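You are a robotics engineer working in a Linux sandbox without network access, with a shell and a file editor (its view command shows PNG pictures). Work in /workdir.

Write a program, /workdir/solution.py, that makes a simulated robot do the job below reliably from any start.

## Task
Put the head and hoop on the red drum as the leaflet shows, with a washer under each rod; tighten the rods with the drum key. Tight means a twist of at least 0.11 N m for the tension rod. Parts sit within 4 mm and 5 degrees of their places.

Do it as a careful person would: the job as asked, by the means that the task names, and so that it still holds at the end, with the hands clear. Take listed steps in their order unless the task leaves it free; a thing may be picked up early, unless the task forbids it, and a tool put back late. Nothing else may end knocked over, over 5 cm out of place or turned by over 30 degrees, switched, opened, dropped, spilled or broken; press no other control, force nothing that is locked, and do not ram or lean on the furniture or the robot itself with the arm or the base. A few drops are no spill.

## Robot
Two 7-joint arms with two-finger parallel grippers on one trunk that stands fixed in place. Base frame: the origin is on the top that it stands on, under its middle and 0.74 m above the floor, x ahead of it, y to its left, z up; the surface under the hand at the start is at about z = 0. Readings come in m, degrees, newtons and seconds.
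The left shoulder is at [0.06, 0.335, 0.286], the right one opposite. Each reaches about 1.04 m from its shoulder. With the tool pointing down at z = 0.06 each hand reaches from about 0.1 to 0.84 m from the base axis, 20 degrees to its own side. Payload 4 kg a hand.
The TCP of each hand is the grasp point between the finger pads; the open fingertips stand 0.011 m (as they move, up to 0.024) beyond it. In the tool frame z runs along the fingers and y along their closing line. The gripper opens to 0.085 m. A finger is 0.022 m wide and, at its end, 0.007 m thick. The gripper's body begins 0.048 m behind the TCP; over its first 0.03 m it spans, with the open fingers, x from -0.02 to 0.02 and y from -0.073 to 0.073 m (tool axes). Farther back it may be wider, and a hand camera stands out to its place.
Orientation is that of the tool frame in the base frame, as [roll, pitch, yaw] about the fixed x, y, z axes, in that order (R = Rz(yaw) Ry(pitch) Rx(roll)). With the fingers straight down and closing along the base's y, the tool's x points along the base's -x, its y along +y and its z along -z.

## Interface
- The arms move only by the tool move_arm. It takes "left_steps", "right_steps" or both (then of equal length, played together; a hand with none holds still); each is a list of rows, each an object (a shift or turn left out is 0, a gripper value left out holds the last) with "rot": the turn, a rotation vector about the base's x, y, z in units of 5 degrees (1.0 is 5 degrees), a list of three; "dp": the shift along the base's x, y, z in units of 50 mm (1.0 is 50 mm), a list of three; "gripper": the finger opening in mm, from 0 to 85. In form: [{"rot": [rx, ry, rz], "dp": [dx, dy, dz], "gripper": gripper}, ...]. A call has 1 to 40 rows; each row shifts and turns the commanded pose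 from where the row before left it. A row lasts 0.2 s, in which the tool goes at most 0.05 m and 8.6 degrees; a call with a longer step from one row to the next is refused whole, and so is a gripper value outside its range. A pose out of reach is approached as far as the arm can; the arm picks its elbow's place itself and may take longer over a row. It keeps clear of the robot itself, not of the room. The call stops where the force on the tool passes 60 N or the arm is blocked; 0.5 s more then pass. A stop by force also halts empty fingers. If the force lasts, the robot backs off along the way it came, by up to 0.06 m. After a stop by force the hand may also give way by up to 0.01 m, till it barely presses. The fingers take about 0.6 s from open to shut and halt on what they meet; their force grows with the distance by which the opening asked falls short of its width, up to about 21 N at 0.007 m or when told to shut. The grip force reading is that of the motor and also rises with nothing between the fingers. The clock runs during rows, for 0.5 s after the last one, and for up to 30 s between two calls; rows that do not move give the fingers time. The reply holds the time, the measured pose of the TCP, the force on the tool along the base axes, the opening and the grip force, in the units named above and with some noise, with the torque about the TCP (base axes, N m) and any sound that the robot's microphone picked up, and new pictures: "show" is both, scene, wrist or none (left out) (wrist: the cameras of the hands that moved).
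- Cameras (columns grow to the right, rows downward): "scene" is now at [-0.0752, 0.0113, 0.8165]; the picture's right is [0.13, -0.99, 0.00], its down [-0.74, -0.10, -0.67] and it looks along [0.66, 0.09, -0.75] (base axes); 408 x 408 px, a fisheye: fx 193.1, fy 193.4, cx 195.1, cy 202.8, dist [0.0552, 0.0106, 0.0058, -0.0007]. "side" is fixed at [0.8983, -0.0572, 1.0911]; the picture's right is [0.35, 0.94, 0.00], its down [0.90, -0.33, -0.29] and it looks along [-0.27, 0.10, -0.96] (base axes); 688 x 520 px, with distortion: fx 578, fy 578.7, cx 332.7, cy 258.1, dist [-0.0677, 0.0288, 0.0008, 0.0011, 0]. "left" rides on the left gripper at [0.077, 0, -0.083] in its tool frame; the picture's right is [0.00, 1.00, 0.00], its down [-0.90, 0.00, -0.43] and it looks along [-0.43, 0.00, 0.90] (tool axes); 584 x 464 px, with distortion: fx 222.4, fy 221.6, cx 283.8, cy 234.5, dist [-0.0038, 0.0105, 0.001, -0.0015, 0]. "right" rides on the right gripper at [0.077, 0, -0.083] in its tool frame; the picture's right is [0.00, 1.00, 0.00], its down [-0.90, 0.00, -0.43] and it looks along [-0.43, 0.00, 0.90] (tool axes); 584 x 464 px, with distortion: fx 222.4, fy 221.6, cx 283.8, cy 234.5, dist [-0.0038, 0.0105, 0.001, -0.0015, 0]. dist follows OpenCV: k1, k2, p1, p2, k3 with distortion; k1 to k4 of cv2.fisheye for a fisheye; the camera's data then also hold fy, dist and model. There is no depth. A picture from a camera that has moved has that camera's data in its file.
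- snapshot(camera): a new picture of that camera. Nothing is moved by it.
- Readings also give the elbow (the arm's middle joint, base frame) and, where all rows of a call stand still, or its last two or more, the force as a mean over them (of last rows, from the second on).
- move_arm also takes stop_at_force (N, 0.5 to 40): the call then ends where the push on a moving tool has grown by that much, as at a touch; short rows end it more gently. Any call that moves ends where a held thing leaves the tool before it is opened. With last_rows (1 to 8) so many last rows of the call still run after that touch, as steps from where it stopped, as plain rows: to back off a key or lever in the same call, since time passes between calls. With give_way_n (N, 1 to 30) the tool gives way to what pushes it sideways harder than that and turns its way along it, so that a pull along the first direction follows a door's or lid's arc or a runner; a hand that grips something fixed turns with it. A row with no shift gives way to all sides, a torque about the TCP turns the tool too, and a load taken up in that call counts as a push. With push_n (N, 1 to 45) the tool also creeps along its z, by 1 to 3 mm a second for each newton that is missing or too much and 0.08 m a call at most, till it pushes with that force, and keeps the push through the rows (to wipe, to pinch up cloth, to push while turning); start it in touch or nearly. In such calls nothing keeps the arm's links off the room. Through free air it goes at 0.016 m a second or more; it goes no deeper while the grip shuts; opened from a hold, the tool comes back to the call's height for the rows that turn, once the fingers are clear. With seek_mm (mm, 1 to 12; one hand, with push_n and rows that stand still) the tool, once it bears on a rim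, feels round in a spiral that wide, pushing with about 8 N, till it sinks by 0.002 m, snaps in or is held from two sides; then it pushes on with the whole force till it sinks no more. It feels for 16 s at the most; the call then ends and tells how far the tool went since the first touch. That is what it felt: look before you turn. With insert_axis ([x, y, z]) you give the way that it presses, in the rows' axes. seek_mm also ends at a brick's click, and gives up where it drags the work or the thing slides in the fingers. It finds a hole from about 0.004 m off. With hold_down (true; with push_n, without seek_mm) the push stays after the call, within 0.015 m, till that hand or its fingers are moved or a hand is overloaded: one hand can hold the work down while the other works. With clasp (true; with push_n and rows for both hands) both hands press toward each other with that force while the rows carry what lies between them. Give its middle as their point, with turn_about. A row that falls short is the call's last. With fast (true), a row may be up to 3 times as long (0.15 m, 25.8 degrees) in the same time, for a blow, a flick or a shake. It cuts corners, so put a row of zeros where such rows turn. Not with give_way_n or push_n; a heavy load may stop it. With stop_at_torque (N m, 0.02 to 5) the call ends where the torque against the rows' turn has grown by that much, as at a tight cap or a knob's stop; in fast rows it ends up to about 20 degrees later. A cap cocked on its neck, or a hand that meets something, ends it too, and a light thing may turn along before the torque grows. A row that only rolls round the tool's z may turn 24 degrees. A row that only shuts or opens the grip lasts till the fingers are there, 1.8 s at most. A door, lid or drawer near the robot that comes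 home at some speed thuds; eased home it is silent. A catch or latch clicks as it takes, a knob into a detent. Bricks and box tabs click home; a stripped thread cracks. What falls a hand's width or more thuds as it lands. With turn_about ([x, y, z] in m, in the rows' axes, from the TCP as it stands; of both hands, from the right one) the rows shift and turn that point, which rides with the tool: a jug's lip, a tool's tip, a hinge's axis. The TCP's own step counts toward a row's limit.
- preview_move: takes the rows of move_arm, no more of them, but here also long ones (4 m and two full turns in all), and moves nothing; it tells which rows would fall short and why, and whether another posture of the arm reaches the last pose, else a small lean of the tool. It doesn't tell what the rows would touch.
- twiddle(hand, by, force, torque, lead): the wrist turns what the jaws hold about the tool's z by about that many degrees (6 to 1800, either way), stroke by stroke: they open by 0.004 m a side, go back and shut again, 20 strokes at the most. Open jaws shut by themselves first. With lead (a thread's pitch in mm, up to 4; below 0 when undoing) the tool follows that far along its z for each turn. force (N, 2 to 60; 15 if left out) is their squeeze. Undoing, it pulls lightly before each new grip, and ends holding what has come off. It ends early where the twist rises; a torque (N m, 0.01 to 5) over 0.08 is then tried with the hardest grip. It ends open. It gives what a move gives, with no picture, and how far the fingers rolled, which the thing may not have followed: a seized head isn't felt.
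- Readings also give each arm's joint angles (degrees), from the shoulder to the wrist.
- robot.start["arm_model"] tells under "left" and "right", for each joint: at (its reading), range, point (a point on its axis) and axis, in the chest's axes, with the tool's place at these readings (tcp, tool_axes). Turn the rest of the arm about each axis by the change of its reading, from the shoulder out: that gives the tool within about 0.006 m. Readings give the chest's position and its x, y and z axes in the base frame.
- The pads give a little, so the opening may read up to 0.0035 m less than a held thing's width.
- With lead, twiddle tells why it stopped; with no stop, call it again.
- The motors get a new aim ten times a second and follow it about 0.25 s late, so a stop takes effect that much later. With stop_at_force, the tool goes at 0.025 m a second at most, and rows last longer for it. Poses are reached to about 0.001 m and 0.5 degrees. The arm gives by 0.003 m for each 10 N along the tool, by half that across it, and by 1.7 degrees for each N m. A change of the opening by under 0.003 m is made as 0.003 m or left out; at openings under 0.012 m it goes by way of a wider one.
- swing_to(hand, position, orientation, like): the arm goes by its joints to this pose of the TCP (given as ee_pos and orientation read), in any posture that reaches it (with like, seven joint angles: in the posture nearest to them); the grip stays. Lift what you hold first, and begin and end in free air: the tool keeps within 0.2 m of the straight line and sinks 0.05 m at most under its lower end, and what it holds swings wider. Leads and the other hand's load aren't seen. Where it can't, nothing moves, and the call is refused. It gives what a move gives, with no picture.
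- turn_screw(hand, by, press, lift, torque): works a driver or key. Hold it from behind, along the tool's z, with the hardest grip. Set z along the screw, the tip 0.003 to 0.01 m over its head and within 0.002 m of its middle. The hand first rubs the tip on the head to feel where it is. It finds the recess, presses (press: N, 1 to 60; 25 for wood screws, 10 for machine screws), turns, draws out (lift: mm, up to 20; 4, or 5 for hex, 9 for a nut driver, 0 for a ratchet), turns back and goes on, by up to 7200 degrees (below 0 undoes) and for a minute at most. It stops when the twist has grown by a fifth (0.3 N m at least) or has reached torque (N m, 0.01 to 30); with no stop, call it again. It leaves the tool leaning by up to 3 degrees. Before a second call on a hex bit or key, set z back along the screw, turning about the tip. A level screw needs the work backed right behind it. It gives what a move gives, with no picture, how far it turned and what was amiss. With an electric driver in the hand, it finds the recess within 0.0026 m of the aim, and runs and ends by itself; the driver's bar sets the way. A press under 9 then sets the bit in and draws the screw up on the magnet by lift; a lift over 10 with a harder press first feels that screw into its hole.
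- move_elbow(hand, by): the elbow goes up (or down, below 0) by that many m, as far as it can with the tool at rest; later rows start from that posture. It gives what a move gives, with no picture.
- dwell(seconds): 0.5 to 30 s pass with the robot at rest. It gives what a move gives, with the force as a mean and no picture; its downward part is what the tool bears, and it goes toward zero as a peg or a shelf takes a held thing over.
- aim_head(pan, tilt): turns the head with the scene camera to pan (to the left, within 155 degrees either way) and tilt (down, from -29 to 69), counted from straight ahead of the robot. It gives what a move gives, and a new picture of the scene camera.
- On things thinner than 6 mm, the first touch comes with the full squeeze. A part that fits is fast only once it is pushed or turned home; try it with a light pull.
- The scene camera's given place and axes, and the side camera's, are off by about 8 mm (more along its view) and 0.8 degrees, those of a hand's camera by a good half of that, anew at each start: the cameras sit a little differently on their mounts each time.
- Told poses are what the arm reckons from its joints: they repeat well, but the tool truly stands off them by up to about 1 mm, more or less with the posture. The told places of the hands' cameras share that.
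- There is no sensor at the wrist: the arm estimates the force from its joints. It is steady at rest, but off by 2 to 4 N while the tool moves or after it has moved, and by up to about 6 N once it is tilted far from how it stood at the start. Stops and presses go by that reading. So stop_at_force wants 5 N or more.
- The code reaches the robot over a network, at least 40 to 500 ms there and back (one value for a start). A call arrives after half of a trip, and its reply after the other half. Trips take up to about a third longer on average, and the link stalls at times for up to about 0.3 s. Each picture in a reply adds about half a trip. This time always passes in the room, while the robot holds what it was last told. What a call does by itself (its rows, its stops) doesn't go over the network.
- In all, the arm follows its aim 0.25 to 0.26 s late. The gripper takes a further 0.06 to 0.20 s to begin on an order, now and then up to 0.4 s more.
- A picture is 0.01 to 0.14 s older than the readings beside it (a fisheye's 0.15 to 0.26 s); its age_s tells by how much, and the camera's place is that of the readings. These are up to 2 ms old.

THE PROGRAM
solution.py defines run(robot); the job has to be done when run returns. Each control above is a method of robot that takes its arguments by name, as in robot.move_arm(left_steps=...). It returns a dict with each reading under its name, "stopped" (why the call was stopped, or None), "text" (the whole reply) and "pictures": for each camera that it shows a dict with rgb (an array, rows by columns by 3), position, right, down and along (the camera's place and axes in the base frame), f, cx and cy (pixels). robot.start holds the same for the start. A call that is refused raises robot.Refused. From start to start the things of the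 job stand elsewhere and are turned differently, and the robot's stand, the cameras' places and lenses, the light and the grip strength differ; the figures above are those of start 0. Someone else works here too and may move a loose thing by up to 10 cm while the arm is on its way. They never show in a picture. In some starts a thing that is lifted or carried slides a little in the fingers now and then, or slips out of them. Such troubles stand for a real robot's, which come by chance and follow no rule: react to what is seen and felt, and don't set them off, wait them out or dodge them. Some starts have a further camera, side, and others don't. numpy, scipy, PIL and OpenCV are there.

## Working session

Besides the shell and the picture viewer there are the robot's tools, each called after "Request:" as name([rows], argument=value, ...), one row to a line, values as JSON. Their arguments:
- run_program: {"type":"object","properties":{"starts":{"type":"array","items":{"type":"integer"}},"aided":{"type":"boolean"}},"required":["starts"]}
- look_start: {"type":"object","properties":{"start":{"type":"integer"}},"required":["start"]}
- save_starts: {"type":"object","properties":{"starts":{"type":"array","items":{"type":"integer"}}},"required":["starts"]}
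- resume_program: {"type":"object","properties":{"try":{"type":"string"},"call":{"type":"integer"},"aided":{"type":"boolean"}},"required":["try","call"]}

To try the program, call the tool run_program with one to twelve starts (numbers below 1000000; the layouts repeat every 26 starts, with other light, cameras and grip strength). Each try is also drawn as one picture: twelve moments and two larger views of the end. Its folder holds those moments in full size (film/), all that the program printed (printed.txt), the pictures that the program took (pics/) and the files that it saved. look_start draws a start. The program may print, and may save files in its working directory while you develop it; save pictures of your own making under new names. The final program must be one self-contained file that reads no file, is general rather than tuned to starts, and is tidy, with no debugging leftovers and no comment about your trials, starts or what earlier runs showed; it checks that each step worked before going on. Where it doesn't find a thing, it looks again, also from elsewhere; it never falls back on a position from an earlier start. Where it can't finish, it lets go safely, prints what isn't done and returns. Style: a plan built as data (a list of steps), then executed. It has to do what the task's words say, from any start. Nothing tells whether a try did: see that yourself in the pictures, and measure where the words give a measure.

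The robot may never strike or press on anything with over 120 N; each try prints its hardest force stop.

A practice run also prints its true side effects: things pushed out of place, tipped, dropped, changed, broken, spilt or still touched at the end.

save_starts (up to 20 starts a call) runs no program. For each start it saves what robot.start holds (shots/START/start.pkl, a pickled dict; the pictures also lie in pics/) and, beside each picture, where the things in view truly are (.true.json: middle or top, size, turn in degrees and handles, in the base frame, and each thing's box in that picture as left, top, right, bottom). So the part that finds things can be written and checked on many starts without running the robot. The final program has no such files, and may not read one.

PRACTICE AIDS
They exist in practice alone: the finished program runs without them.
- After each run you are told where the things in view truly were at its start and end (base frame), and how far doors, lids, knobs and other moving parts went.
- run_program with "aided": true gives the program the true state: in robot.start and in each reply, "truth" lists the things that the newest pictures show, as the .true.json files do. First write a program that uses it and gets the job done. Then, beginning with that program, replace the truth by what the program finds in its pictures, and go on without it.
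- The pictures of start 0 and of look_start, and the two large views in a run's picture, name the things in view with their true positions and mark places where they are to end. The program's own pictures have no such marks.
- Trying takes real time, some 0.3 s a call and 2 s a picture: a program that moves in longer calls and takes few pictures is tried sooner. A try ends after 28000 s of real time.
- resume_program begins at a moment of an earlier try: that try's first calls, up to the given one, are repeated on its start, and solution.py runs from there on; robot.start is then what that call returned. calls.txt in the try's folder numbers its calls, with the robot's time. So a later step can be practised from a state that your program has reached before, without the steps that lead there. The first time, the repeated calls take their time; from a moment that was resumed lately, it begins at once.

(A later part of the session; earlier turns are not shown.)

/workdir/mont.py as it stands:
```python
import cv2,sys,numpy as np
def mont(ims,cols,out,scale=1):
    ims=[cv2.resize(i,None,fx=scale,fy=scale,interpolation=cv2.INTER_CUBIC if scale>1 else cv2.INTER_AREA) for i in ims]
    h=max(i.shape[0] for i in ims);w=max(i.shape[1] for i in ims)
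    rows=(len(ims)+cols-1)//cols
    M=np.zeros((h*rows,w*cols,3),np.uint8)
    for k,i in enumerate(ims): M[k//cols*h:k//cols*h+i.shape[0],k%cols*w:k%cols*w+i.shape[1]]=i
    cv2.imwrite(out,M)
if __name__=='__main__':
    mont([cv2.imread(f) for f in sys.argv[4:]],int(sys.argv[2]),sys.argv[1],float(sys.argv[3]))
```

View /workdir/v/a.png

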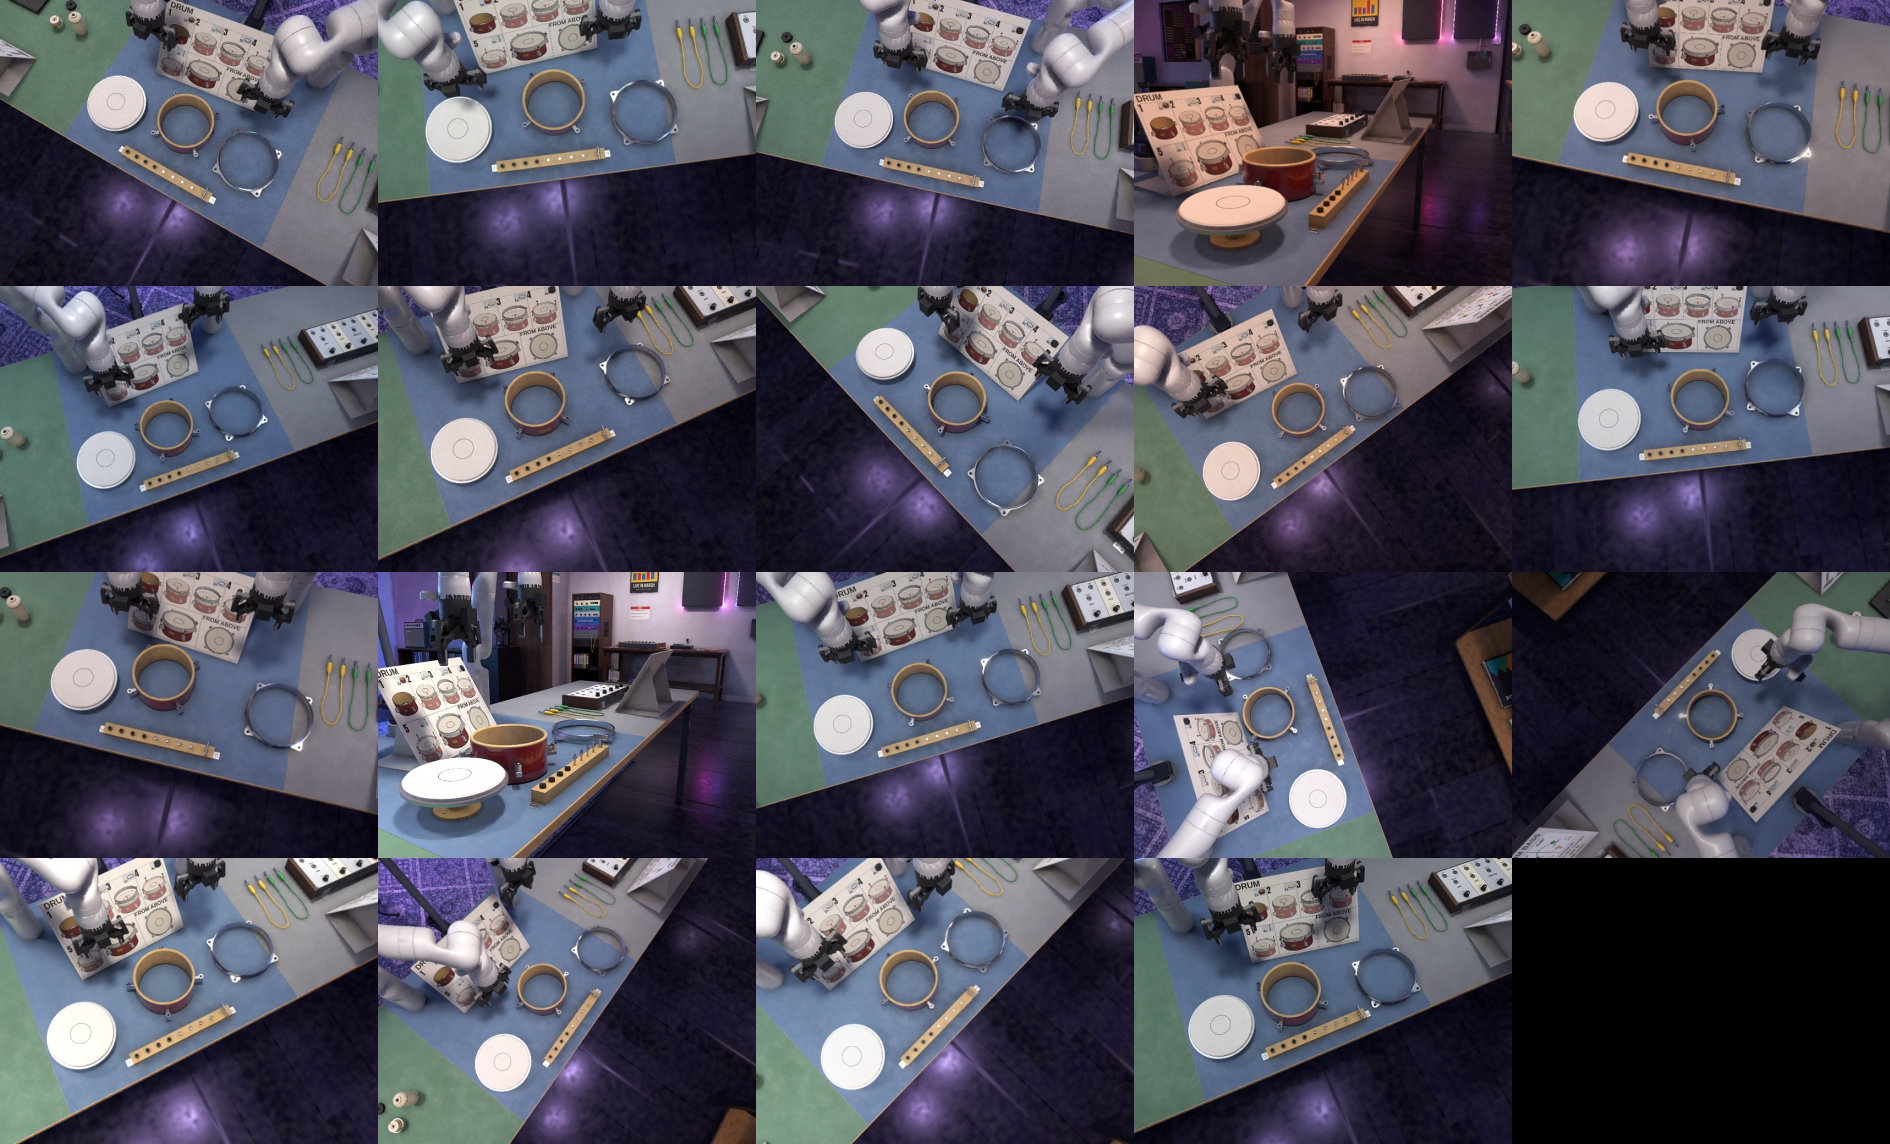

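View /workdir/v/b.png

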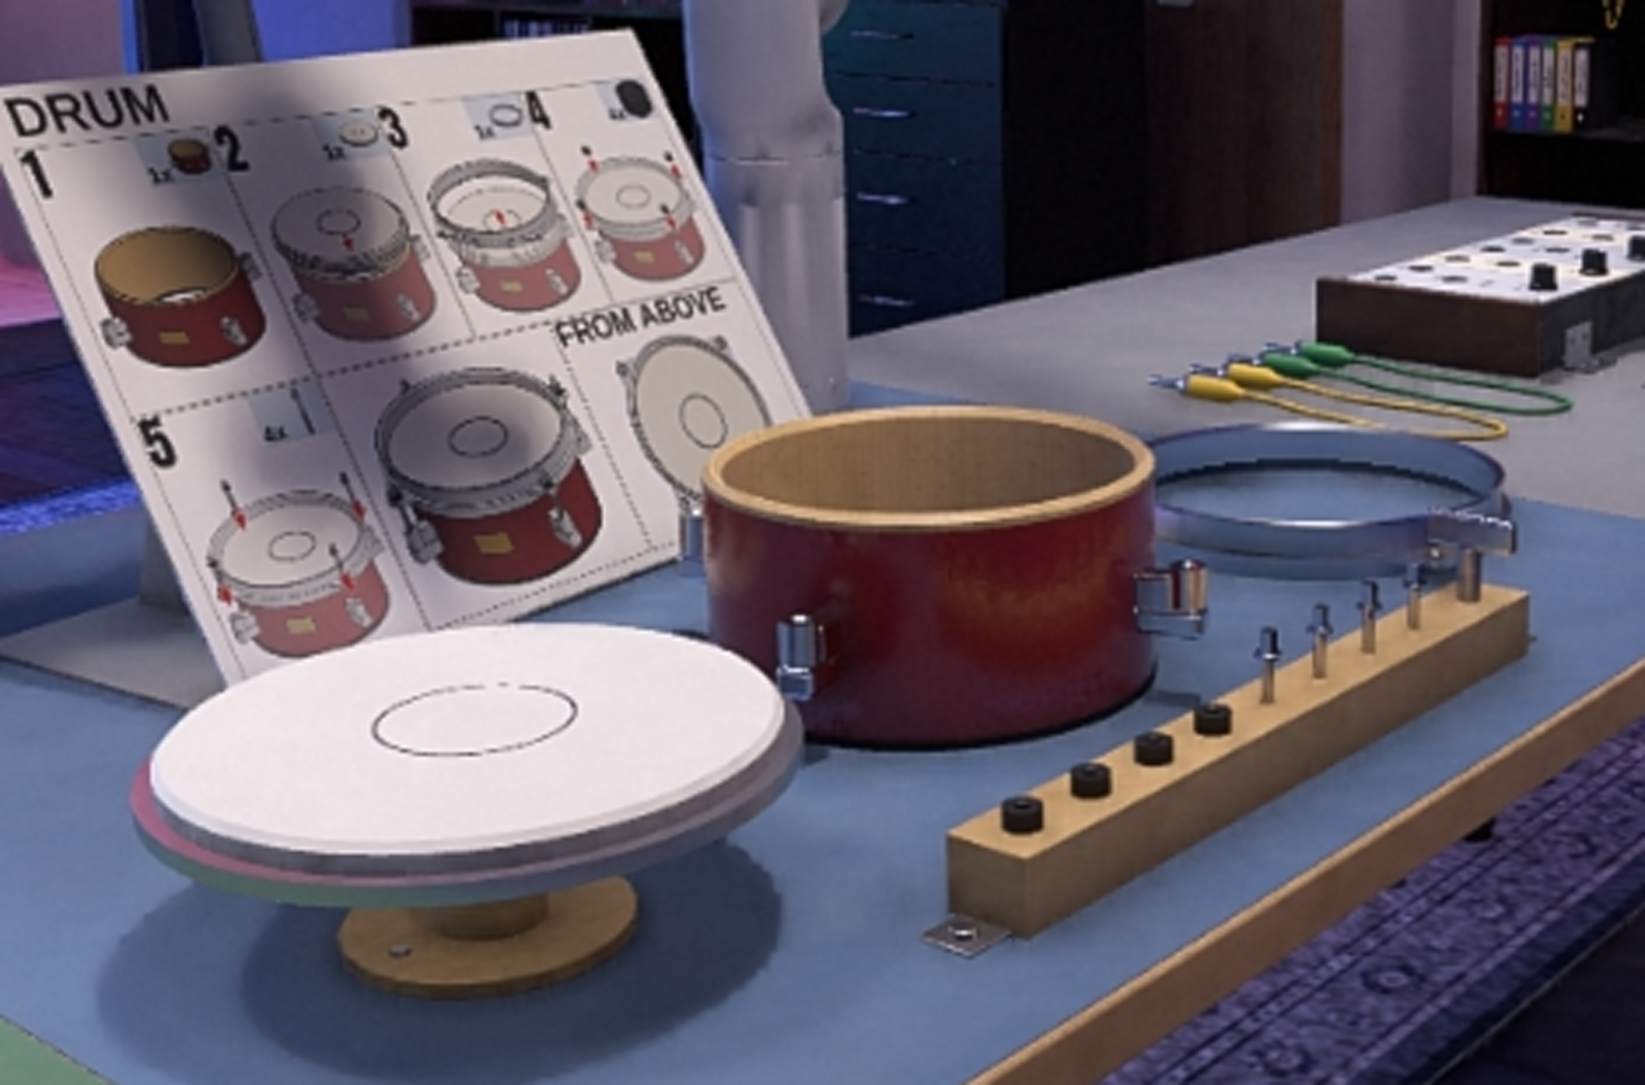

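```bash
cd /workdir; mkdir -p dev; cat > dev/lib0.py <<'E'
import numpy as np, cv2, pickle
from scipy.spatial.transform import Rotation as Rot
DOWN=np.diag([-1.,1,-1])
def Rz(d): return Rot.from_euler('z',d,degrees=True).as_matrix()
def Ry(d): return Rot.from_euler('y',d,degrees=True).as_matrix()
def Rx(d): return Rot.from_euler('x',d,degrees=True).as_matrix()
class Bot:
    def __init__(s,robot):
        s.r=robot; s.last=robot.start; s.n=0; s.log=[]
    def pose(s,h):
        return np.array(s.last[h+'_ee_pos'],float), Rot.from_euler('xyz',s.last[h+'_orientation'],degrees=True).as_matrix()
    def call(s,name,**k):
        r=getattr(s.r,name)(**k)
        if 'left_ee_pos' in r: s.last=r
        return r
    def rows(s,p0,R0,p,R,grip,n):
        w=Rot.from_matrix(R@R0.T).as_rotvec(degrees=True)
        out=[]
        for i in range(n):
            row={'dp':[float(x) for x in (p-p0)/n/0.05],'rot':[float(x) for x in w/n/5]}
            if grip is not None: row['gripper']=grip
            out.append(row)
        return out
    def go(s,tg,step=0.04,rstep=8,**k):
        n=1; P={}
        for h,(p,R,g) in tg.items():
            p0,R0=s.pose(h)
            p=p0 if p is None else np.array(p,float); R=R0 if R is None else R
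            P[h]=(p0,R0,p,R,g)
            n=max(n,int(np.ceil(np.linalg.norm(p-p0)/step)),int(np.ceil(np.degrees(Rot.from_matrix(R@R0.T).magnitude())/rstep)))
        n=min(n,40)
        r=s.call('move_arm',**{h+'_steps':s.rows(*P[h],n) for h in P},**k)
        for h in P:
            p,R=s.pose(h)
            print(f"t={r['time']:.1f}",h,'at',p,'err',np.round((p-P[h][2])*1000,1),round(np.degrees(Rot.from_matrix(R@P[h][3].T).magnitude()),2),'F',r[h+'_contact_force'],'w',r[h+'_grip_width'],r[h+'_grasp_force'],'q',r[h+'_joint angles'],r['stopped'] or '')
        return r
    def move(s,h,p=None,R=None,g=None,**k): return s.go({h:(p,R,g)},**k)
    def snap(s,cam,tag=''):
        r=s.call('snapshot',camera=cam)
        pic=r['pictures'][cam]
        s.log.append(dict(tag=tag,cam=cam,pic=pic,state={k:v for k,v in s.last.items() if k not in('pictures','text')},truth=r.get('truth')))
        return pic
    def save(s,name='log.pkl'): pickle.dump(s.log,open(name,'wb'))
def look_pose(target,dist,yaw,pitch):
    """tool pose whose camera looks at target; pitch = tool rotation about its y"""
    R=Rz(yaw)@Ry(pitch)@DOWN
    al=R@np.array([-0.43,0,0.903])
    c=np.array(target)-al*dist
    return c-R@np.array([0.077,0,-0.083]),R
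def tr(start,name): return [t for t in start['truth'] if t['name']==name] if isinstance(start['truth'],list) else [t for t in start['truth']['things'] if t['name']==name]
E
cat > dev/e1.py <<'E'
def run(robot):
    b=Bot(robot)
    print(type(robot.start['truth']), str(robot.start['truth'])[:600])
    # rack close-ups
    r=b.go({'right':([0.694,-0.13,0.12],DOWN,None),'left':([0.6,0.33,0.2],DOWN,None)})
    print(r['text']); print([k for k in r])
    b.snap('right'); b.snap('left')
    b.move('right',[0.694,-0.132,0.06]); b.snap('right')
    b.move('right',[0.694,-0.132,0.10])
    b.move('right',[0.694,0.02,0.10]); b.move('right',[0.694,0.02,0.085]); r=b.call('snapshot',camera='right'); print(r['text'],[k for k in r]); b.snap('right')
    b.move('right',[0.694,0.02,0.2])
    b.move('right',[0.6,-0.3,0.25])
    b.move('left',[0.694,0.145,0.2]); b.move('left',[0.694,0.145,0.09]); b.snap('left')
    b.move('left',[0.694,0.145,0.2])
    b.move('left',[0.694,0.145,0.2],Rz(-90)@DOWN); b.move('left',[0.694,0.135,0.09]); b.snap('left')
    b.move('left',[0.694,0.145,0.2]); b.move('left',[0.62,0.313,0.2],DOWN)
    b.move('left',[0.62,0.313,0.1]); b.snap('left')
    b.move('left',[0.66,0.24,0.06]); b.snap('left')
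    b.move('left',[0.66,0.24,0.25])
    b.move('left',[0.58,-0.05,0.2]); b.snap('left')
    b.move('left',[0.62,0.02,0.13]); b.snap('left')
    b.save()
E
cat dev/lib0.py dev/e1.py > solution.py
```

```text
(no output)
```

Request:
run_program(starts=[0], aided=true)

```text
start 0: the program ran to its end; ended at 37 s after 30 calls; force stops 0; side effects: none; picture: runs/004_start0/film.png
truly, at the start (base frame, m): drum shell middle [0.511, -0.05, 0.05], turned 80.0 degrees; drum head middle [0.56, -0.295, 0.069], turned 90.0 degrees; drum hoop middle [0.556, 0.313, 0.015], turned -84.0 degrees; sleeved washer middle [0.694, -0.17, 0.033], turned 90.0 degrees; sleeved washer middle [0.694, -0.132, 0.033], turned 90.0 degrees; sleeved washer middle [0.694, -0.094, 0.033], turned 90.0 degrees; sleeved washer middle [0.694, -0.056, 0.033], turned 90.0 degrees; tension rod middle [0.694, -0.018, 0.03], turned 90.0 degrees; tension rod middle [0.694, 0.02, 0.03], turned 90.0 degrees; tension rod middle [0.694, 0.058, 0.03], turned 90.0 degrees; tension rod middle [0.694, 0.096, 0.03], turned 90.0 degrees; leaflet middle [0.224, 0.027, 0.133], turned 100.0 degrees; drum key middle [0.694, 0.145, 0.05], turned -180.0 degrees
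truly, at the end (base frame, m): drum shell middle [0.511, -0.05, 0.05], turned 80.0 degrees; drum head middle [0.56, -0.295, 0.069], turned 90.0 degrees; drum hoop middle [0.556, 0.313, 0.015], turned -84.0 degrees; sleeved washer middle [0.694, -0.17, 0.033], turned 90.0 degrees; sleeved washer middle [0.694, -0.132, 0.033], turned 90.0 degrees; sleeved washer middle [0.694, -0.094, 0.033], turned 90.0 degrees; sleeved washer middle [0.694, -0.056, 0.033], turned 90.0 degrees; tension rod middle [0.694, -0.018, 0.03], turned 90.0 degrees; tension rod middle [0.694, 0.02, 0.03], turned 90.0 degrees; tension rod middle [0.694, 0.058, 0.03], turned 90.0 degrees; tension rod middle [0.694, 0.096, 0.03], turned 90.0 degrees; drum key middle [0.694, 0.145, 0.05], turned -180.0 degrees; leaflet middle [0.224, 0.027, 0.133], turned 100.0 degrees
0.6936 -0.1311  0.0999] err [-0.4  0.9 -0.1] 0.14 F [0.1, 0.1, -1.8] w 0.0853 0.1 q [3.4, 66.2, -46.3, 45.9, 42.2, 79.9, 144.8] 
t=7.8 right at [0.6939 0.0195 0.0995] err [-0.1 -0.5 -0.5] 0.14 F [-0.9, 0.7, -1.0] w 0.0853 0.1 q [27.5, 79.5, -44.1, 5.1, 43.6, 96.8, 148.9] 
t=8.6 right at [0.6937 0.0201 0.0863] err [-0.3  0.1  1.3] 0.0 F [1.6, 1.7, -0.3] w 0.0853 0.1 q [26.0, 78.9, -44.1, 10.1, 43.2, 93.6, 146.9] 
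taken ['stopped', 'text', 'taken', 'truth', 'pictures']
t=9.7 right at [0.6927 0.0188 0.123 ] err [ -1.3  -1.2 -77. ] 0.37 F [-0.1, 1.0, -0.3] w 0.0853 0.0 q [28.3, 78.4, -43.5, 2.3, 43.1, 99.4, 150.1] 
t=12.6 right at [ 0.5998 -0.3     0.2502] err [-0.2  0.   0.2] 0.28 F [0.6, 1.1, -1.2] w 0.0853 0.0 q [-22.9, 43.6, -54.1, 69.1, 34.0, 82.5, 153.3] 
t=15.1 left at [0.695  0.1471 0.2003] err [1.  2.1 0.3] 0.14 F [0.5, -0.8, 0.0] w 0.0853 0.1 q [10.3, 57.0, -20.6, 36.5, 17.3, 88.4, 157.5] 
t=17.0 left at [0.6935 0.1435 0.0893] err [-0.5 -1.5 -0.7] 0.0 F [0.8, -0.8, -0.3] w 0.0853 0.0 q [9.3, 61.3, -20.2, 48.4, 18.6, 72.9, 154.9] 
t=19.0 left at [0.6946 0.1447 0.1996] err [ 0.6 -0.3 -0.4] 0.0 F [-0.6, 0.5, -1.1] w 0.0853 0.1 q [10.4, 57.1, -21.1, 36.4, 17.7, 88.4, 157.2] 
t=22.4 left at [0.693  0.1451 0.2001] err [-1.   0.1  0.1] 55.4 F [1.0, 0.0, -0.2] w 0.0853 0.1 q [2.0, 75.9, -105.3, 36.0, 93.9, 110.5, 175.5] 
t=23.7 left at [0.6938 0.1345 0.0899] err [-0.2 -0.5 -0.1] 0.14 F [1.6, -0.2, 0.0] w 0.0853 0.0 q [-1.3, 84.2, -99.4, 46.2, 92.4, 100.9, 169.5] 
t=25.7 left at [0.6947 0.1458 0.1987] err [ 0.7  0.8 -1.3] 0.59 F [0.3, 0.0, 0.2] w 0.0853 0.1 q [1.6, 75.4, -103.0, 36.1, 91.7, 109.3, 175.1] 
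t=27.2 left at [0.6206 0.3125 0.2015] err [ 0.6 -0.5  1.5] 0.32 F [0.3, -0.2, -0.1] w 0.0853 0.0 q [-28.1, 69.1, -94.6, 68.6, 71.8, 101.5, 137.0] 
t=28.6 left at [0.6198 0.3127 0.0996] err [-0.2 -0.3 -0.4] 0.3 F [0.3, 1.4, 0.8] w 0.0853 0.0 q [-29.8, 77.2, -90.3, 76.5, 77.5, 93.5, 133.2] 
t=29.9 left at [0.6606 0.2399 0.0601] err [ 0.6 -0.1  0.1] 0.1 F [0.9, 1.5, -1.3] w 0.0853 0.1 q [-18.3, 81.1, -87.2, 65.8, 80.6, 91.4, 133.1] 
t=31.7 left at [0.6598 0.2403 0.2505] err [-0.2  0.3  0.5] 0.14 F [-0.4, 0.4, -0.3] w 0.0853 0.1 q [-13.3, 64.8, -88.9, 48.9, 69.8, 105.6, 142.2] 
t=34.6 left at [ 0.5797 -0.0489  0.2007] err [-0.3  1.1  0.7] 0.14 F [0.4, 0.2, -1.0] w 0.0853 0.0 q [17.8, 68.5, -82.6, 42.9, 69.9, 100.9, 119.1] 
t=36.6 left at [0.6192 0.0187 0.1294] err [-0.8 -1.3 -0.6] 0.0 F [0.0, 0.3, 1.1] w 0.0853 0.1 q [7.7, 73.7, -82.3, 51.6, 72.4, 94.4, 121.5]
```

```bash
cd /workdir; ls runs/004_start0 runs/004_start0/pics; head -c 2500 runs/004_start0/printed.txt; head -20 runs/004_start0/calls.txt | cut -c1-200
```

```text
runs/004_start0:
calls.txt
film
film.png
log.pkl
pics
printed.txt
solution.py

runs/004_start0/pics:
000_left.json
000_left.png
000_right.json
000_right.png
000_scene.json
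000_scene.png
000_side.json
000_side.png
002_right.json
002_right.png
003_left.json
003_left.png
005_right.json
005_right.png
010_right.json
010_right.png
011_right.json
011_right.png
017_left.json
017_left.png
022_left.json
022_left.png
027_left.json
027_left.png
029_left.json
029_left.png
033_left.json
033_left.png
035_left.json
035_left.png
<class 'list'> [{'name': 'drum shell', 'centre': [0.511, -0.05, 0.05], 'size': [0.198, 0.198, 0.1], 'yaw': 80.0, 'tilt': 0, 'foot_top_z': [0.0, 0.1]}, {'name': 'drum head', 'centre': [0.56, -0.295, 0.069], 'size': [0.216, 0.216, 0.018], 'yaw': 90.0, 'tilt': 0, 'foot_top_z': [0.06, 0.078]}, {'name': 'drum hoop', 'centre': [0.556, 0.313, 0.015], 'size': [0.224, 0.224, 0.03], 'yaw': -84.0, 'tilt': 0, 'foot_top_z': [0.0, 0.03]}, {'name': 'sleeved washer', 'centre': [0.694, -0.17, 0.033], 'size': [0.014, 0.014, 0.011], 'yaw': 90.0, 'tilt': 0, 'foot_top_z': [0.027, 0.038]}, {'name': 'sleeved washer', 'centre': [0.
t=2.7 right at [ 0.6942 -0.1312  0.1213] err [ 0.2 -1.2  1.3] 0.1 F [-0.8, -0.3, -0.4] w 0.0853 0.0 q [3.6, 65.2, -47.5, 44.1, 42.4, 82.7, 145.3] 
t=2.7 left at [0.6001 0.329  0.2004] err [ 0.1 -1.   0.4] 0.14 F [0.0, 0.8, 0.2] w 0.0853 0.0 q [-12.3, 38.3, -22.5, 74.8, 14.7, 69.7, 169.0] 
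time: 2.7
left_ee_pos: [0.6001, 0.329, 0.2004]
left_orientation: [180.0, -0.1, -179.9]
left_contact_force: [0.0, 0.8, 0.2]
left_ft_torque: [-0.09, -0.02, -0.08]
left_grip_width: 0.0853
left_grasp_force: 0.0
left_joint angles: [-12.3, 38.3, -22.5, 74.8, 14.7, 69.7, 169.0]
left_elbow: [0.3119, 0.3909, 0.6179]
right_ee_pos: [0.6942, -0.1312, 0.1213]
right_orientation: [180.0, 0.1, -180.0]
right_contact_force: [-0.8, -0.3, -0.4]
right_ft_torque: [0.0, -0.08, -0.04]
right_grip_width: 0.0853
right_grasp_force: 0.0
right_joint angles: [3.6, 65.2, -47.5, 44.1, 42.4, 82.7, 145.3]
right_elbow: [0.44, -0.3128, 0.4661]
left joints allow a turn about the tool's z of: [30.0, -360.0]
right joints allow a turn about the tool's z of: [350.0, -30.0]
chest position: [0.0001, -0.0, 0.2856]
chest axes: [[1.0, 0.0, 0.0], [0.0, 1.0, 0.0], [0.0, 0.0, 1.0]]
head pan, tilt: [7.6, 48.3]
['stopped', 'text', 'time', 'left_ee_pos', 'left_orientation', 'left_contact_force', 'left_ft_torque', 'left_grip_width', 'left_grasp_force', 'left_joint angles', 'left_elbow', 'right_ee_pos', 'right_orientation', 'right_contact_force', 'right_ft_torque', 'right_grip_width', 'right_grasp_force', 'right_joint angles', 'right_elbow', "left joints allow a turn about the tool's z of", "right joints allow a turn about the tool's z of", 'chest position', 'chest axes', 'head pan, tilt', 'truth', 'pictures']
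t=4.6 right at [ 0.6941 -0.1311  0.0592] err [ 0.1  0.9 -0.8] 0.0 F [0.1, 2.0, 0.5] w 0.0853 0.1 q [3.0, 68.9, -45.8, 48.2, 43.6, 75.7, 143.6] 
t=5.8 right at [ 0.6936 -0.1311  0.0999] err [-0.4  0.9 -0.1] 0.14 F [01 2.7 s move_arm
2 2.8 s snapshot
3 2.9 s snapshot
4 4.6 s move_arm
5 4.7 s snapshot
6 5.8 s move_arm
7 7.8 s move_arm
8 8.6 s move_arm
9 8.6 s snapshot
10 8.7 s snapshot
11 9.7 s move_arm
12 12.6 s move_arm
13 15.1 s move_arm
14 17.0 s move_arm
15 17.1 s snapshot
16 19.0 s move_arm
17 22.4 s move_arm
18 23.7 s move_arm
19 23.8 s snapshot
20 25.7 s move_arm
```

```bash
cd /workdir; cat > crop.py <<'E'
import cv2,sys
from mont import mont
# out cols scale file:x0,y0,x1,y1 ...
ims=[]
for a in sys.argv[4:]:
    f,_,b=a.partition(':'); i=cv2.imread(f)
    if b: x0,y0,x1,y1=map(int,b.split(',')); i=i[y0:y1,x0:x1]
    ims.append(i)
mont(ims,int(sys.argv[2]),sys.argv[1],float(sys.argv[3]))
E
P=runs/004_start0/pics; python3 crop.py v/a.png 3 1 $P/005_right.png $P/011_right.png $P/017_left.png $P/027_left.png $P/029_left.png $P/035_left.png
```

```text
(no output)
```

View /workdir/v/a.png

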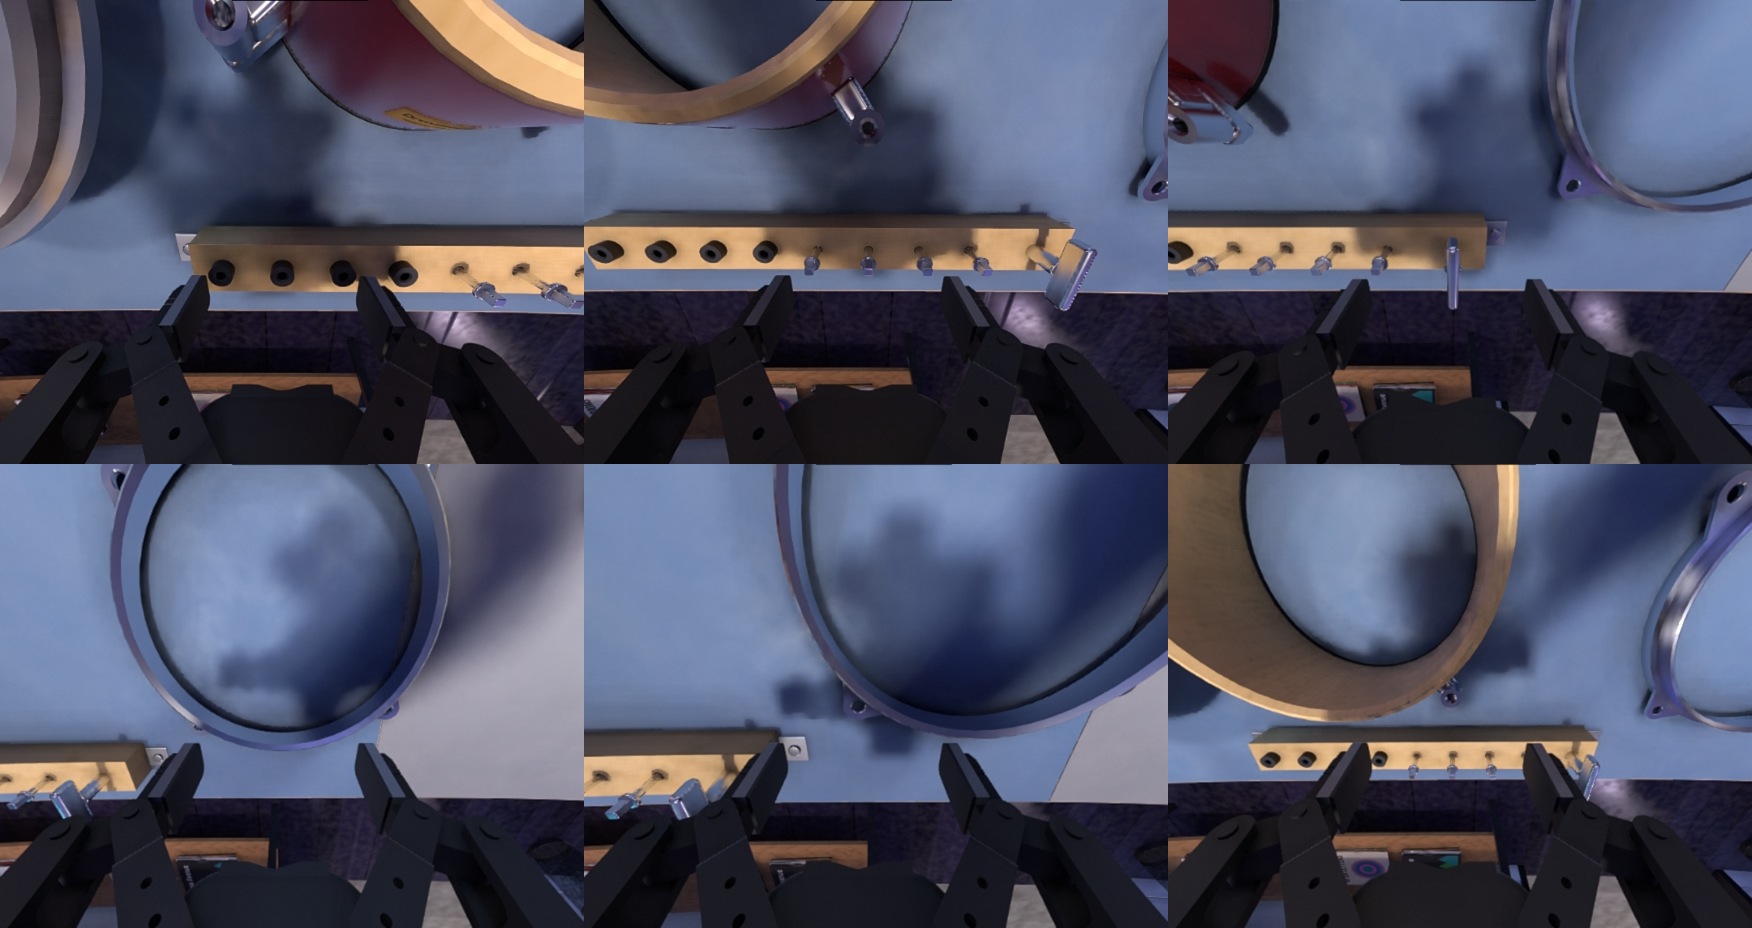

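```bash
cd /workdir; P=runs/004_start0/pics; python3 crop.py v/a.png 3 4 $P/005_right.png:180,0,330,110 $P/005_right.png:250,220,400,330 $P/005_right.png:434,230,584,340 $P/011_right.png:210,50,360,160 $P/011_right.png:380,215,530,325 $P/017_left.png:180,215,330,325  $P/017_left.png:330,120,480,230 $P/035_left.png:434,0,584,110 $P/005_right.png:0,100,150,210
```

```text
(no output)
```

View /workdir/v/a.png

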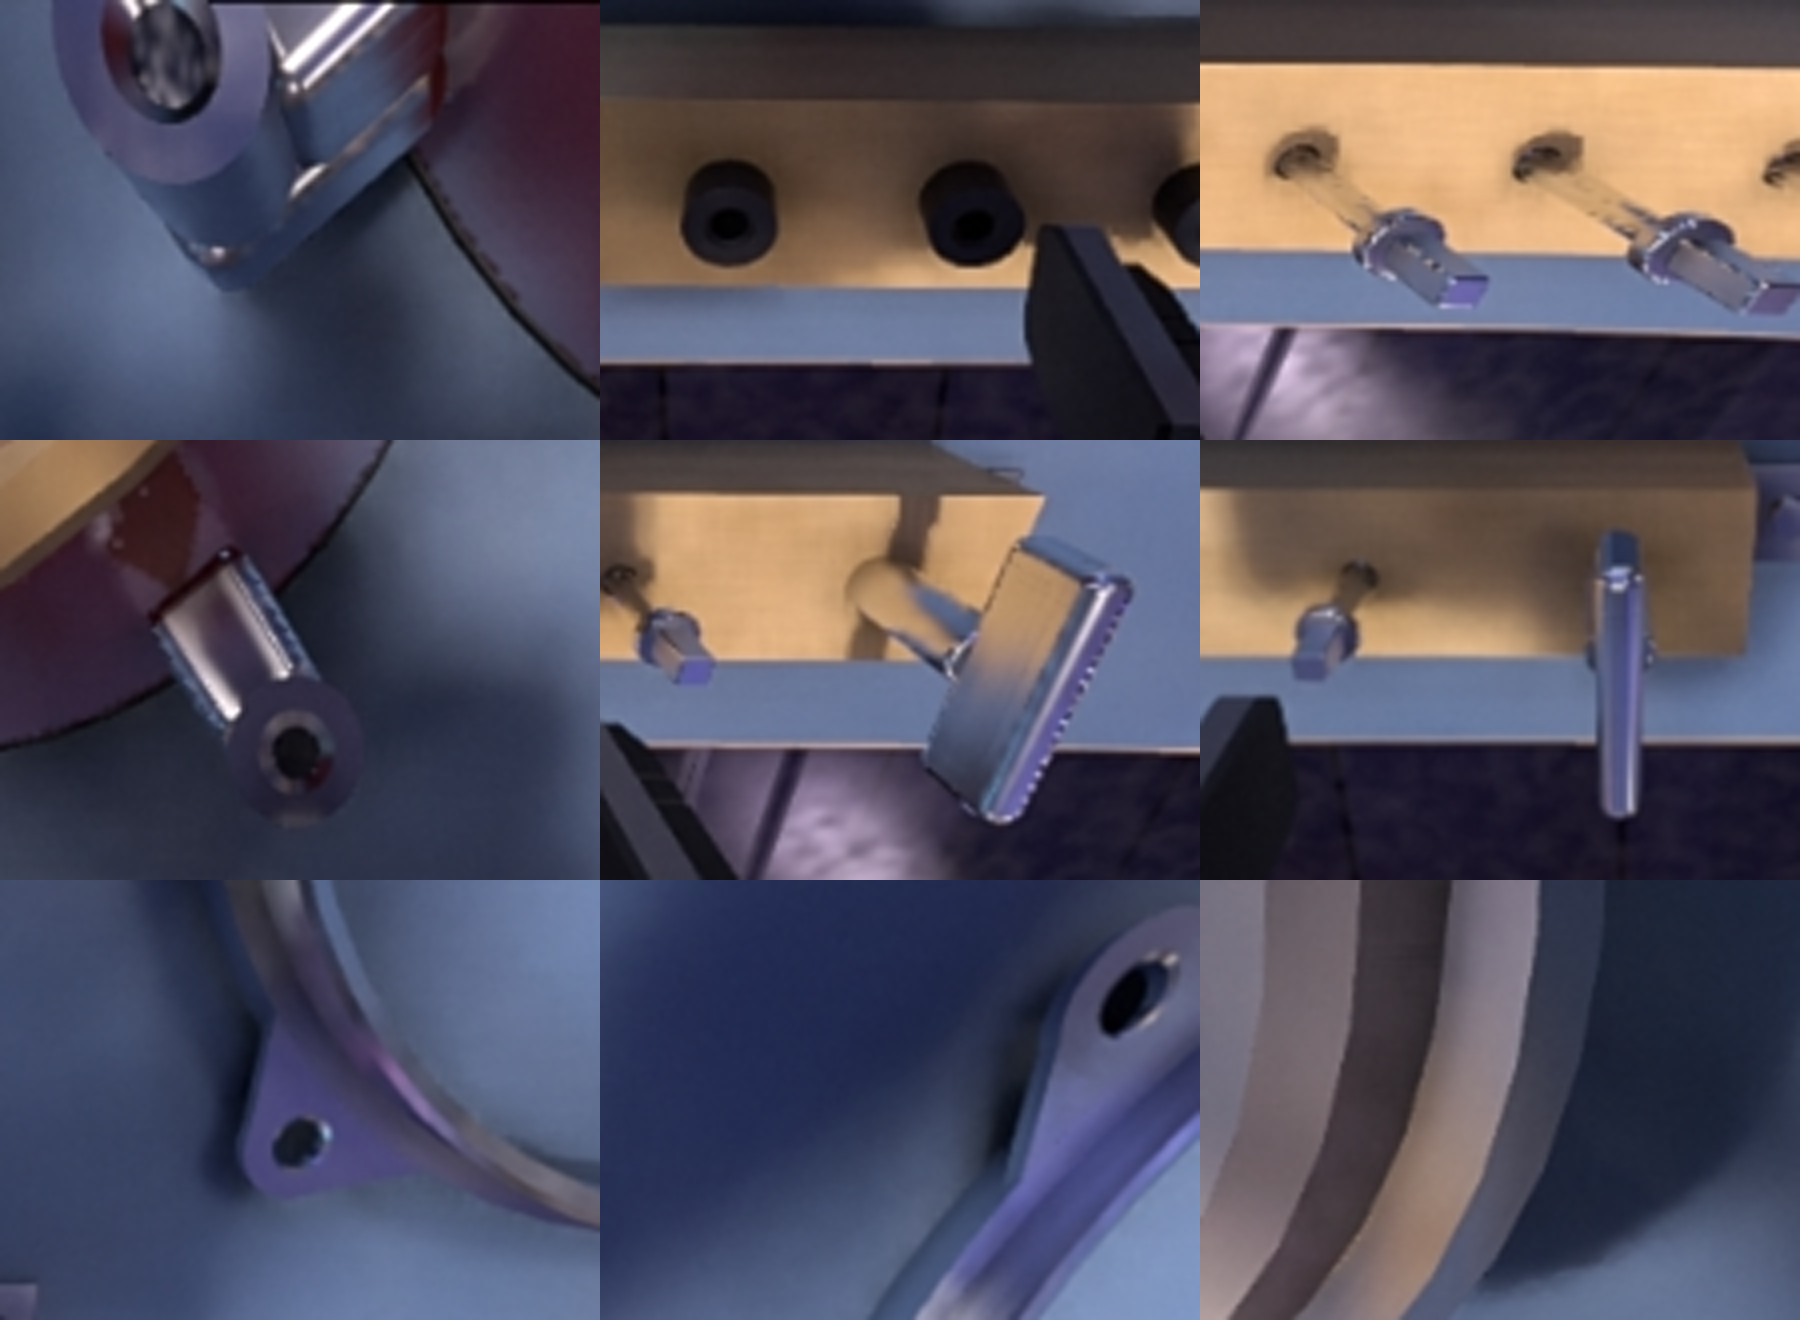

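```bash
cd /workdir; cat > dev/kin.py <<'E'
class Kin:
    def __init__(s,m,chest):
        s.at=np.array(m['at']); s.lo,s.hi=np.array(m['range']).T
        s.P=np.array(m['point'])+chest; s.A=np.array(m['axis']); s.A/=np.linalg.norm(s.A,axis=1)[:,None]
        s.tcp=np.array(m['tcp'])+chest; s.R=Rot.from_matrix(np.array(m['tool_axes']).T).as_matrix()
    def fk(s,q):
        R=np.eye(3); t=np.zeros(3); P=[];A=[]
        Rs=Rot.from_rotvec(s.A*np.radians(q-s.at)[:,None]).as_matrix()
        for i in range(7):
            P.append(R@s.P[i]+t); A.append(R@s.A[i])
            t=t+R@(s.P[i]-Rs[i]@s.P[i]); R=R@Rs[i]
        return R@s.tcp+t,R@s.R,np.array(P),np.array(A)
    def ik(s,q,p,R,it=12):
        q=np.array(q,float)
        for _ in range(it):
            p0,R0,P,A=s.fk(q)
            e=np.r_[p-p0,0.3*Rot.from_matrix(R@R0.T).as_rotvec()]
            if np.linalg.norm(e)<2e-4: break
            J=np.vstack([np.cross(A,p0-P).T,0.3*A.T])
            q+=np.degrees(J.T@np.linalg.solve(J@J.T+1e-4*np.eye(6),e))
            q[3]=max(q[3],3)
        return q,np.linalg.norm(e)
def yaw_tilt(R):
    """R = tilt @ Rz(yaw) @ DOWN with tilt about a level axis"""
    z=R[:,2]; ax=np.cross([0,0,-1.],z); n=np.linalg.norm(ax)
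    w=ax/n*np.arctan2(n,-z[2]) if n>1e-9 else np.zeros(3)
    M=Rot.from_rotvec(-w).as_matrix()@R@DOWN
    return np.degrees(np.arctan2(M[1,0],M[0,0])),w
def path(p0,R0,p,R,extra,step=0.04,rstep=8):
    y0,w0=yaw_tilt(R0); y1,w1=yaw_tilt(R); dy=(y1-y0+180)%360-180+extra
    n=max(1,int(np.ceil(np.linalg.norm(p-p0)/step)),int(np.ceil(np.hypot(dy,1.5*np.degrees(np.linalg.norm(w1-w0)))/rstep)))
    return [(p0+(p-p0)*u,Rot.from_rotvec(w0+(w1-w0)*u).as_matrix()@Rz(y0+dy*u)@DOWN) for u in np.arange(1,n+1)/n]
def travel(b,h,p,R,g=None,**k):
    kin=Kin(b.r.start['arm_model'][h],np.array(b.r.start['chest position'])) if 'arm_model' in b.r.start else Kin(MODEL[h],np.array([0,0,0.2858]))
    p0,R0=b.pose(h); p=np.array(p,float); best=None
    for extra in (0,360,-360):
        q=np.array(b.last[h+'_joint angles']); P=path(p0,R0,p,R,extra); worst=0
        for pp,RR in P:
            q,e=kin.ik(q,pp,RR,4); worst=max(worst,abs(q[6]))
        c=max(worst,176)*10+len(P)
        if best is None or c<best[0]: best=(c,P,q)
    P=[(p0,R0)]+best[1]; rows=[]
    for (a,A),(c,C) in zip(P,P[1:]): rows+=b.rows(a,A,c,C,g,1)
    for i in range(0,len(rows),40): r=b.call('move_arm',**{h+'_steps':rows[i:i+40]},**k)
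    pp,RR=b.pose(h)
    print(f"t={r['time']:.1f}",h,'at',pp,'err',np.round((pp-p)*1000,1),round(np.degrees(Rot.from_matrix(RR@R.T).magnitude()),2),'F',r[h+'_contact_force'],'q',r[h+'_joint angles'],'pred',np.round(best[2]),r['stopped'] or '')
    return r
def settle(b,s=0.6): return b.call('dwell',seconds=s)
E
python3 - <<'E'
import pickle
s=pickle.load(open('/workdir/shots/0/start.pkl','rb'))
open('/workdir/dev/kin.py','a').write('MODEL='+repr(s['arm_model'])+'\n')
E
cat > dev/e2.py <<'E'
def run(robot):
    b=Bot(robot)
    H=np.array(tr(robot.start,'drum head')[0]['centre']); S=np.array(tr(robot.start,'drum shell')[0]['centre']); O=np.array(tr(robot.start,'drum hoop')[0]['centre'])
    def view(h,t,d,yaw,pitch,tag):
        p,R=look_pose(t,d,yaw,pitch); travel(b,h,p,R); settle(b); b.snap(h,tag)
    travel(b,'left',[0.5,0.4,0.3],DOWN)
    for yaw,pitch,d in [(0,0,.25),(0,25,.22),(-60,0,.22),(-120,10,.22),(-180,0,.22),(-180,-15,.25),(-240,0,.22),(-270,20,.2),(-270,-20,.22)]:
        view('right',[H[0],H[1],0.078],d,yaw,pitch,'head')
    # low views of the head's rim
    view('right',[H[0],H[1]-0.105,0.07],.14,-270,-30,'headrim')
    travel(b,'right',[0.56,-0.3,0.25],Rz(-270)@DOWN)
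    for yaw,pitch,d in [(-270,0,.25),(-270,-15,.22),(-180,0,.22),(-120,10,.22),(-60,0,.22),(0,0,.25)]:
        view('right',[S[0],S[1],0.1],d,yaw,pitch,'shell')
    for a,yaw in [(-55,-235)]:
        L=S+0.122*np.array([np.cos(np.radians(a)),np.sin(np.radians(a)),0]); L[2]=0.07
        for dy,pitch,d in [(0,0,.16),(0,20,.16),(-50,0,.17),(50,0,.17),(60,-20,.2)]:
            view('right',L,d,yaw+dy,pitch,'lug')
    travel(b,'right',[0.66,-0.13,0.2],Rz(-180)@DOWN)
    for t,yaw,pitch,d in [([.694,-.113,.038],-180,0,.13),([.694,-.113,.038],-180,15,.15),([.694,-.113,.038],-270,0,.15),([.694,-.02,.05],-270,-20,.16)]:
        view('right',t,d,yaw,pitch,'rack')
    travel(b,'right',[0.6,-0.2,0.22],Rz(-270)@DOWN)
    travel(b,'right',[0.5,-0.4,0.3],Rz(-180)@DOWN)
    for yaw,pitch,d in [(0,0,.25),(0,25,.22),(60,0,.22),(120,10,.22),(180,0,.22),(180,-15,.25),(240,0,.22),(270,20,.2),(270,-20,.22)]:
        view('left',[O[0],O[1],0.02],d,yaw,pitch,'hoop')
    a=51
    L=O+0.122*np.array([np.cos(np.radians(a)),np.sin(np.radians(a)),0]); L[2]=0.01
    for dy,pitch,d in [(0,0,.15),(0,20,.14),(50,0,.15),(50,-30,.18),(0,-30,.18),(-50,0,.15)]:
        view('left',L,d,231+dy,pitch,'ear')
    travel(b,'left',[0.66,0.25,0.2],Rz(180)@DOWN)
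    for t,yaw,pitch,d in [([.694,.12,.05],180,0,.15),([.694,.12,.05],180,15,.15),([.694,.145,.05],270,0,.15),([.694,.145,.05],270,-30,.17)]:
        view('left',t,d,yaw,pitch,'key')
    travel(b,'left',[0.62,0.15,0.25],Rz(270)@DOWN)
    for yaw,pitch,d in [(270,0,.25),(270,-15,.22),(180,0,.22),(120,10,.22),(60,0,.22),(0,0,.25)]:
        view('left',[S[0],S[1],0.1],d,yaw,pitch,'shell')
    b.save()
E
cat dev/lib0.py dev/kin.py dev/e2.py > solution.py
```

```text
(no output)
```

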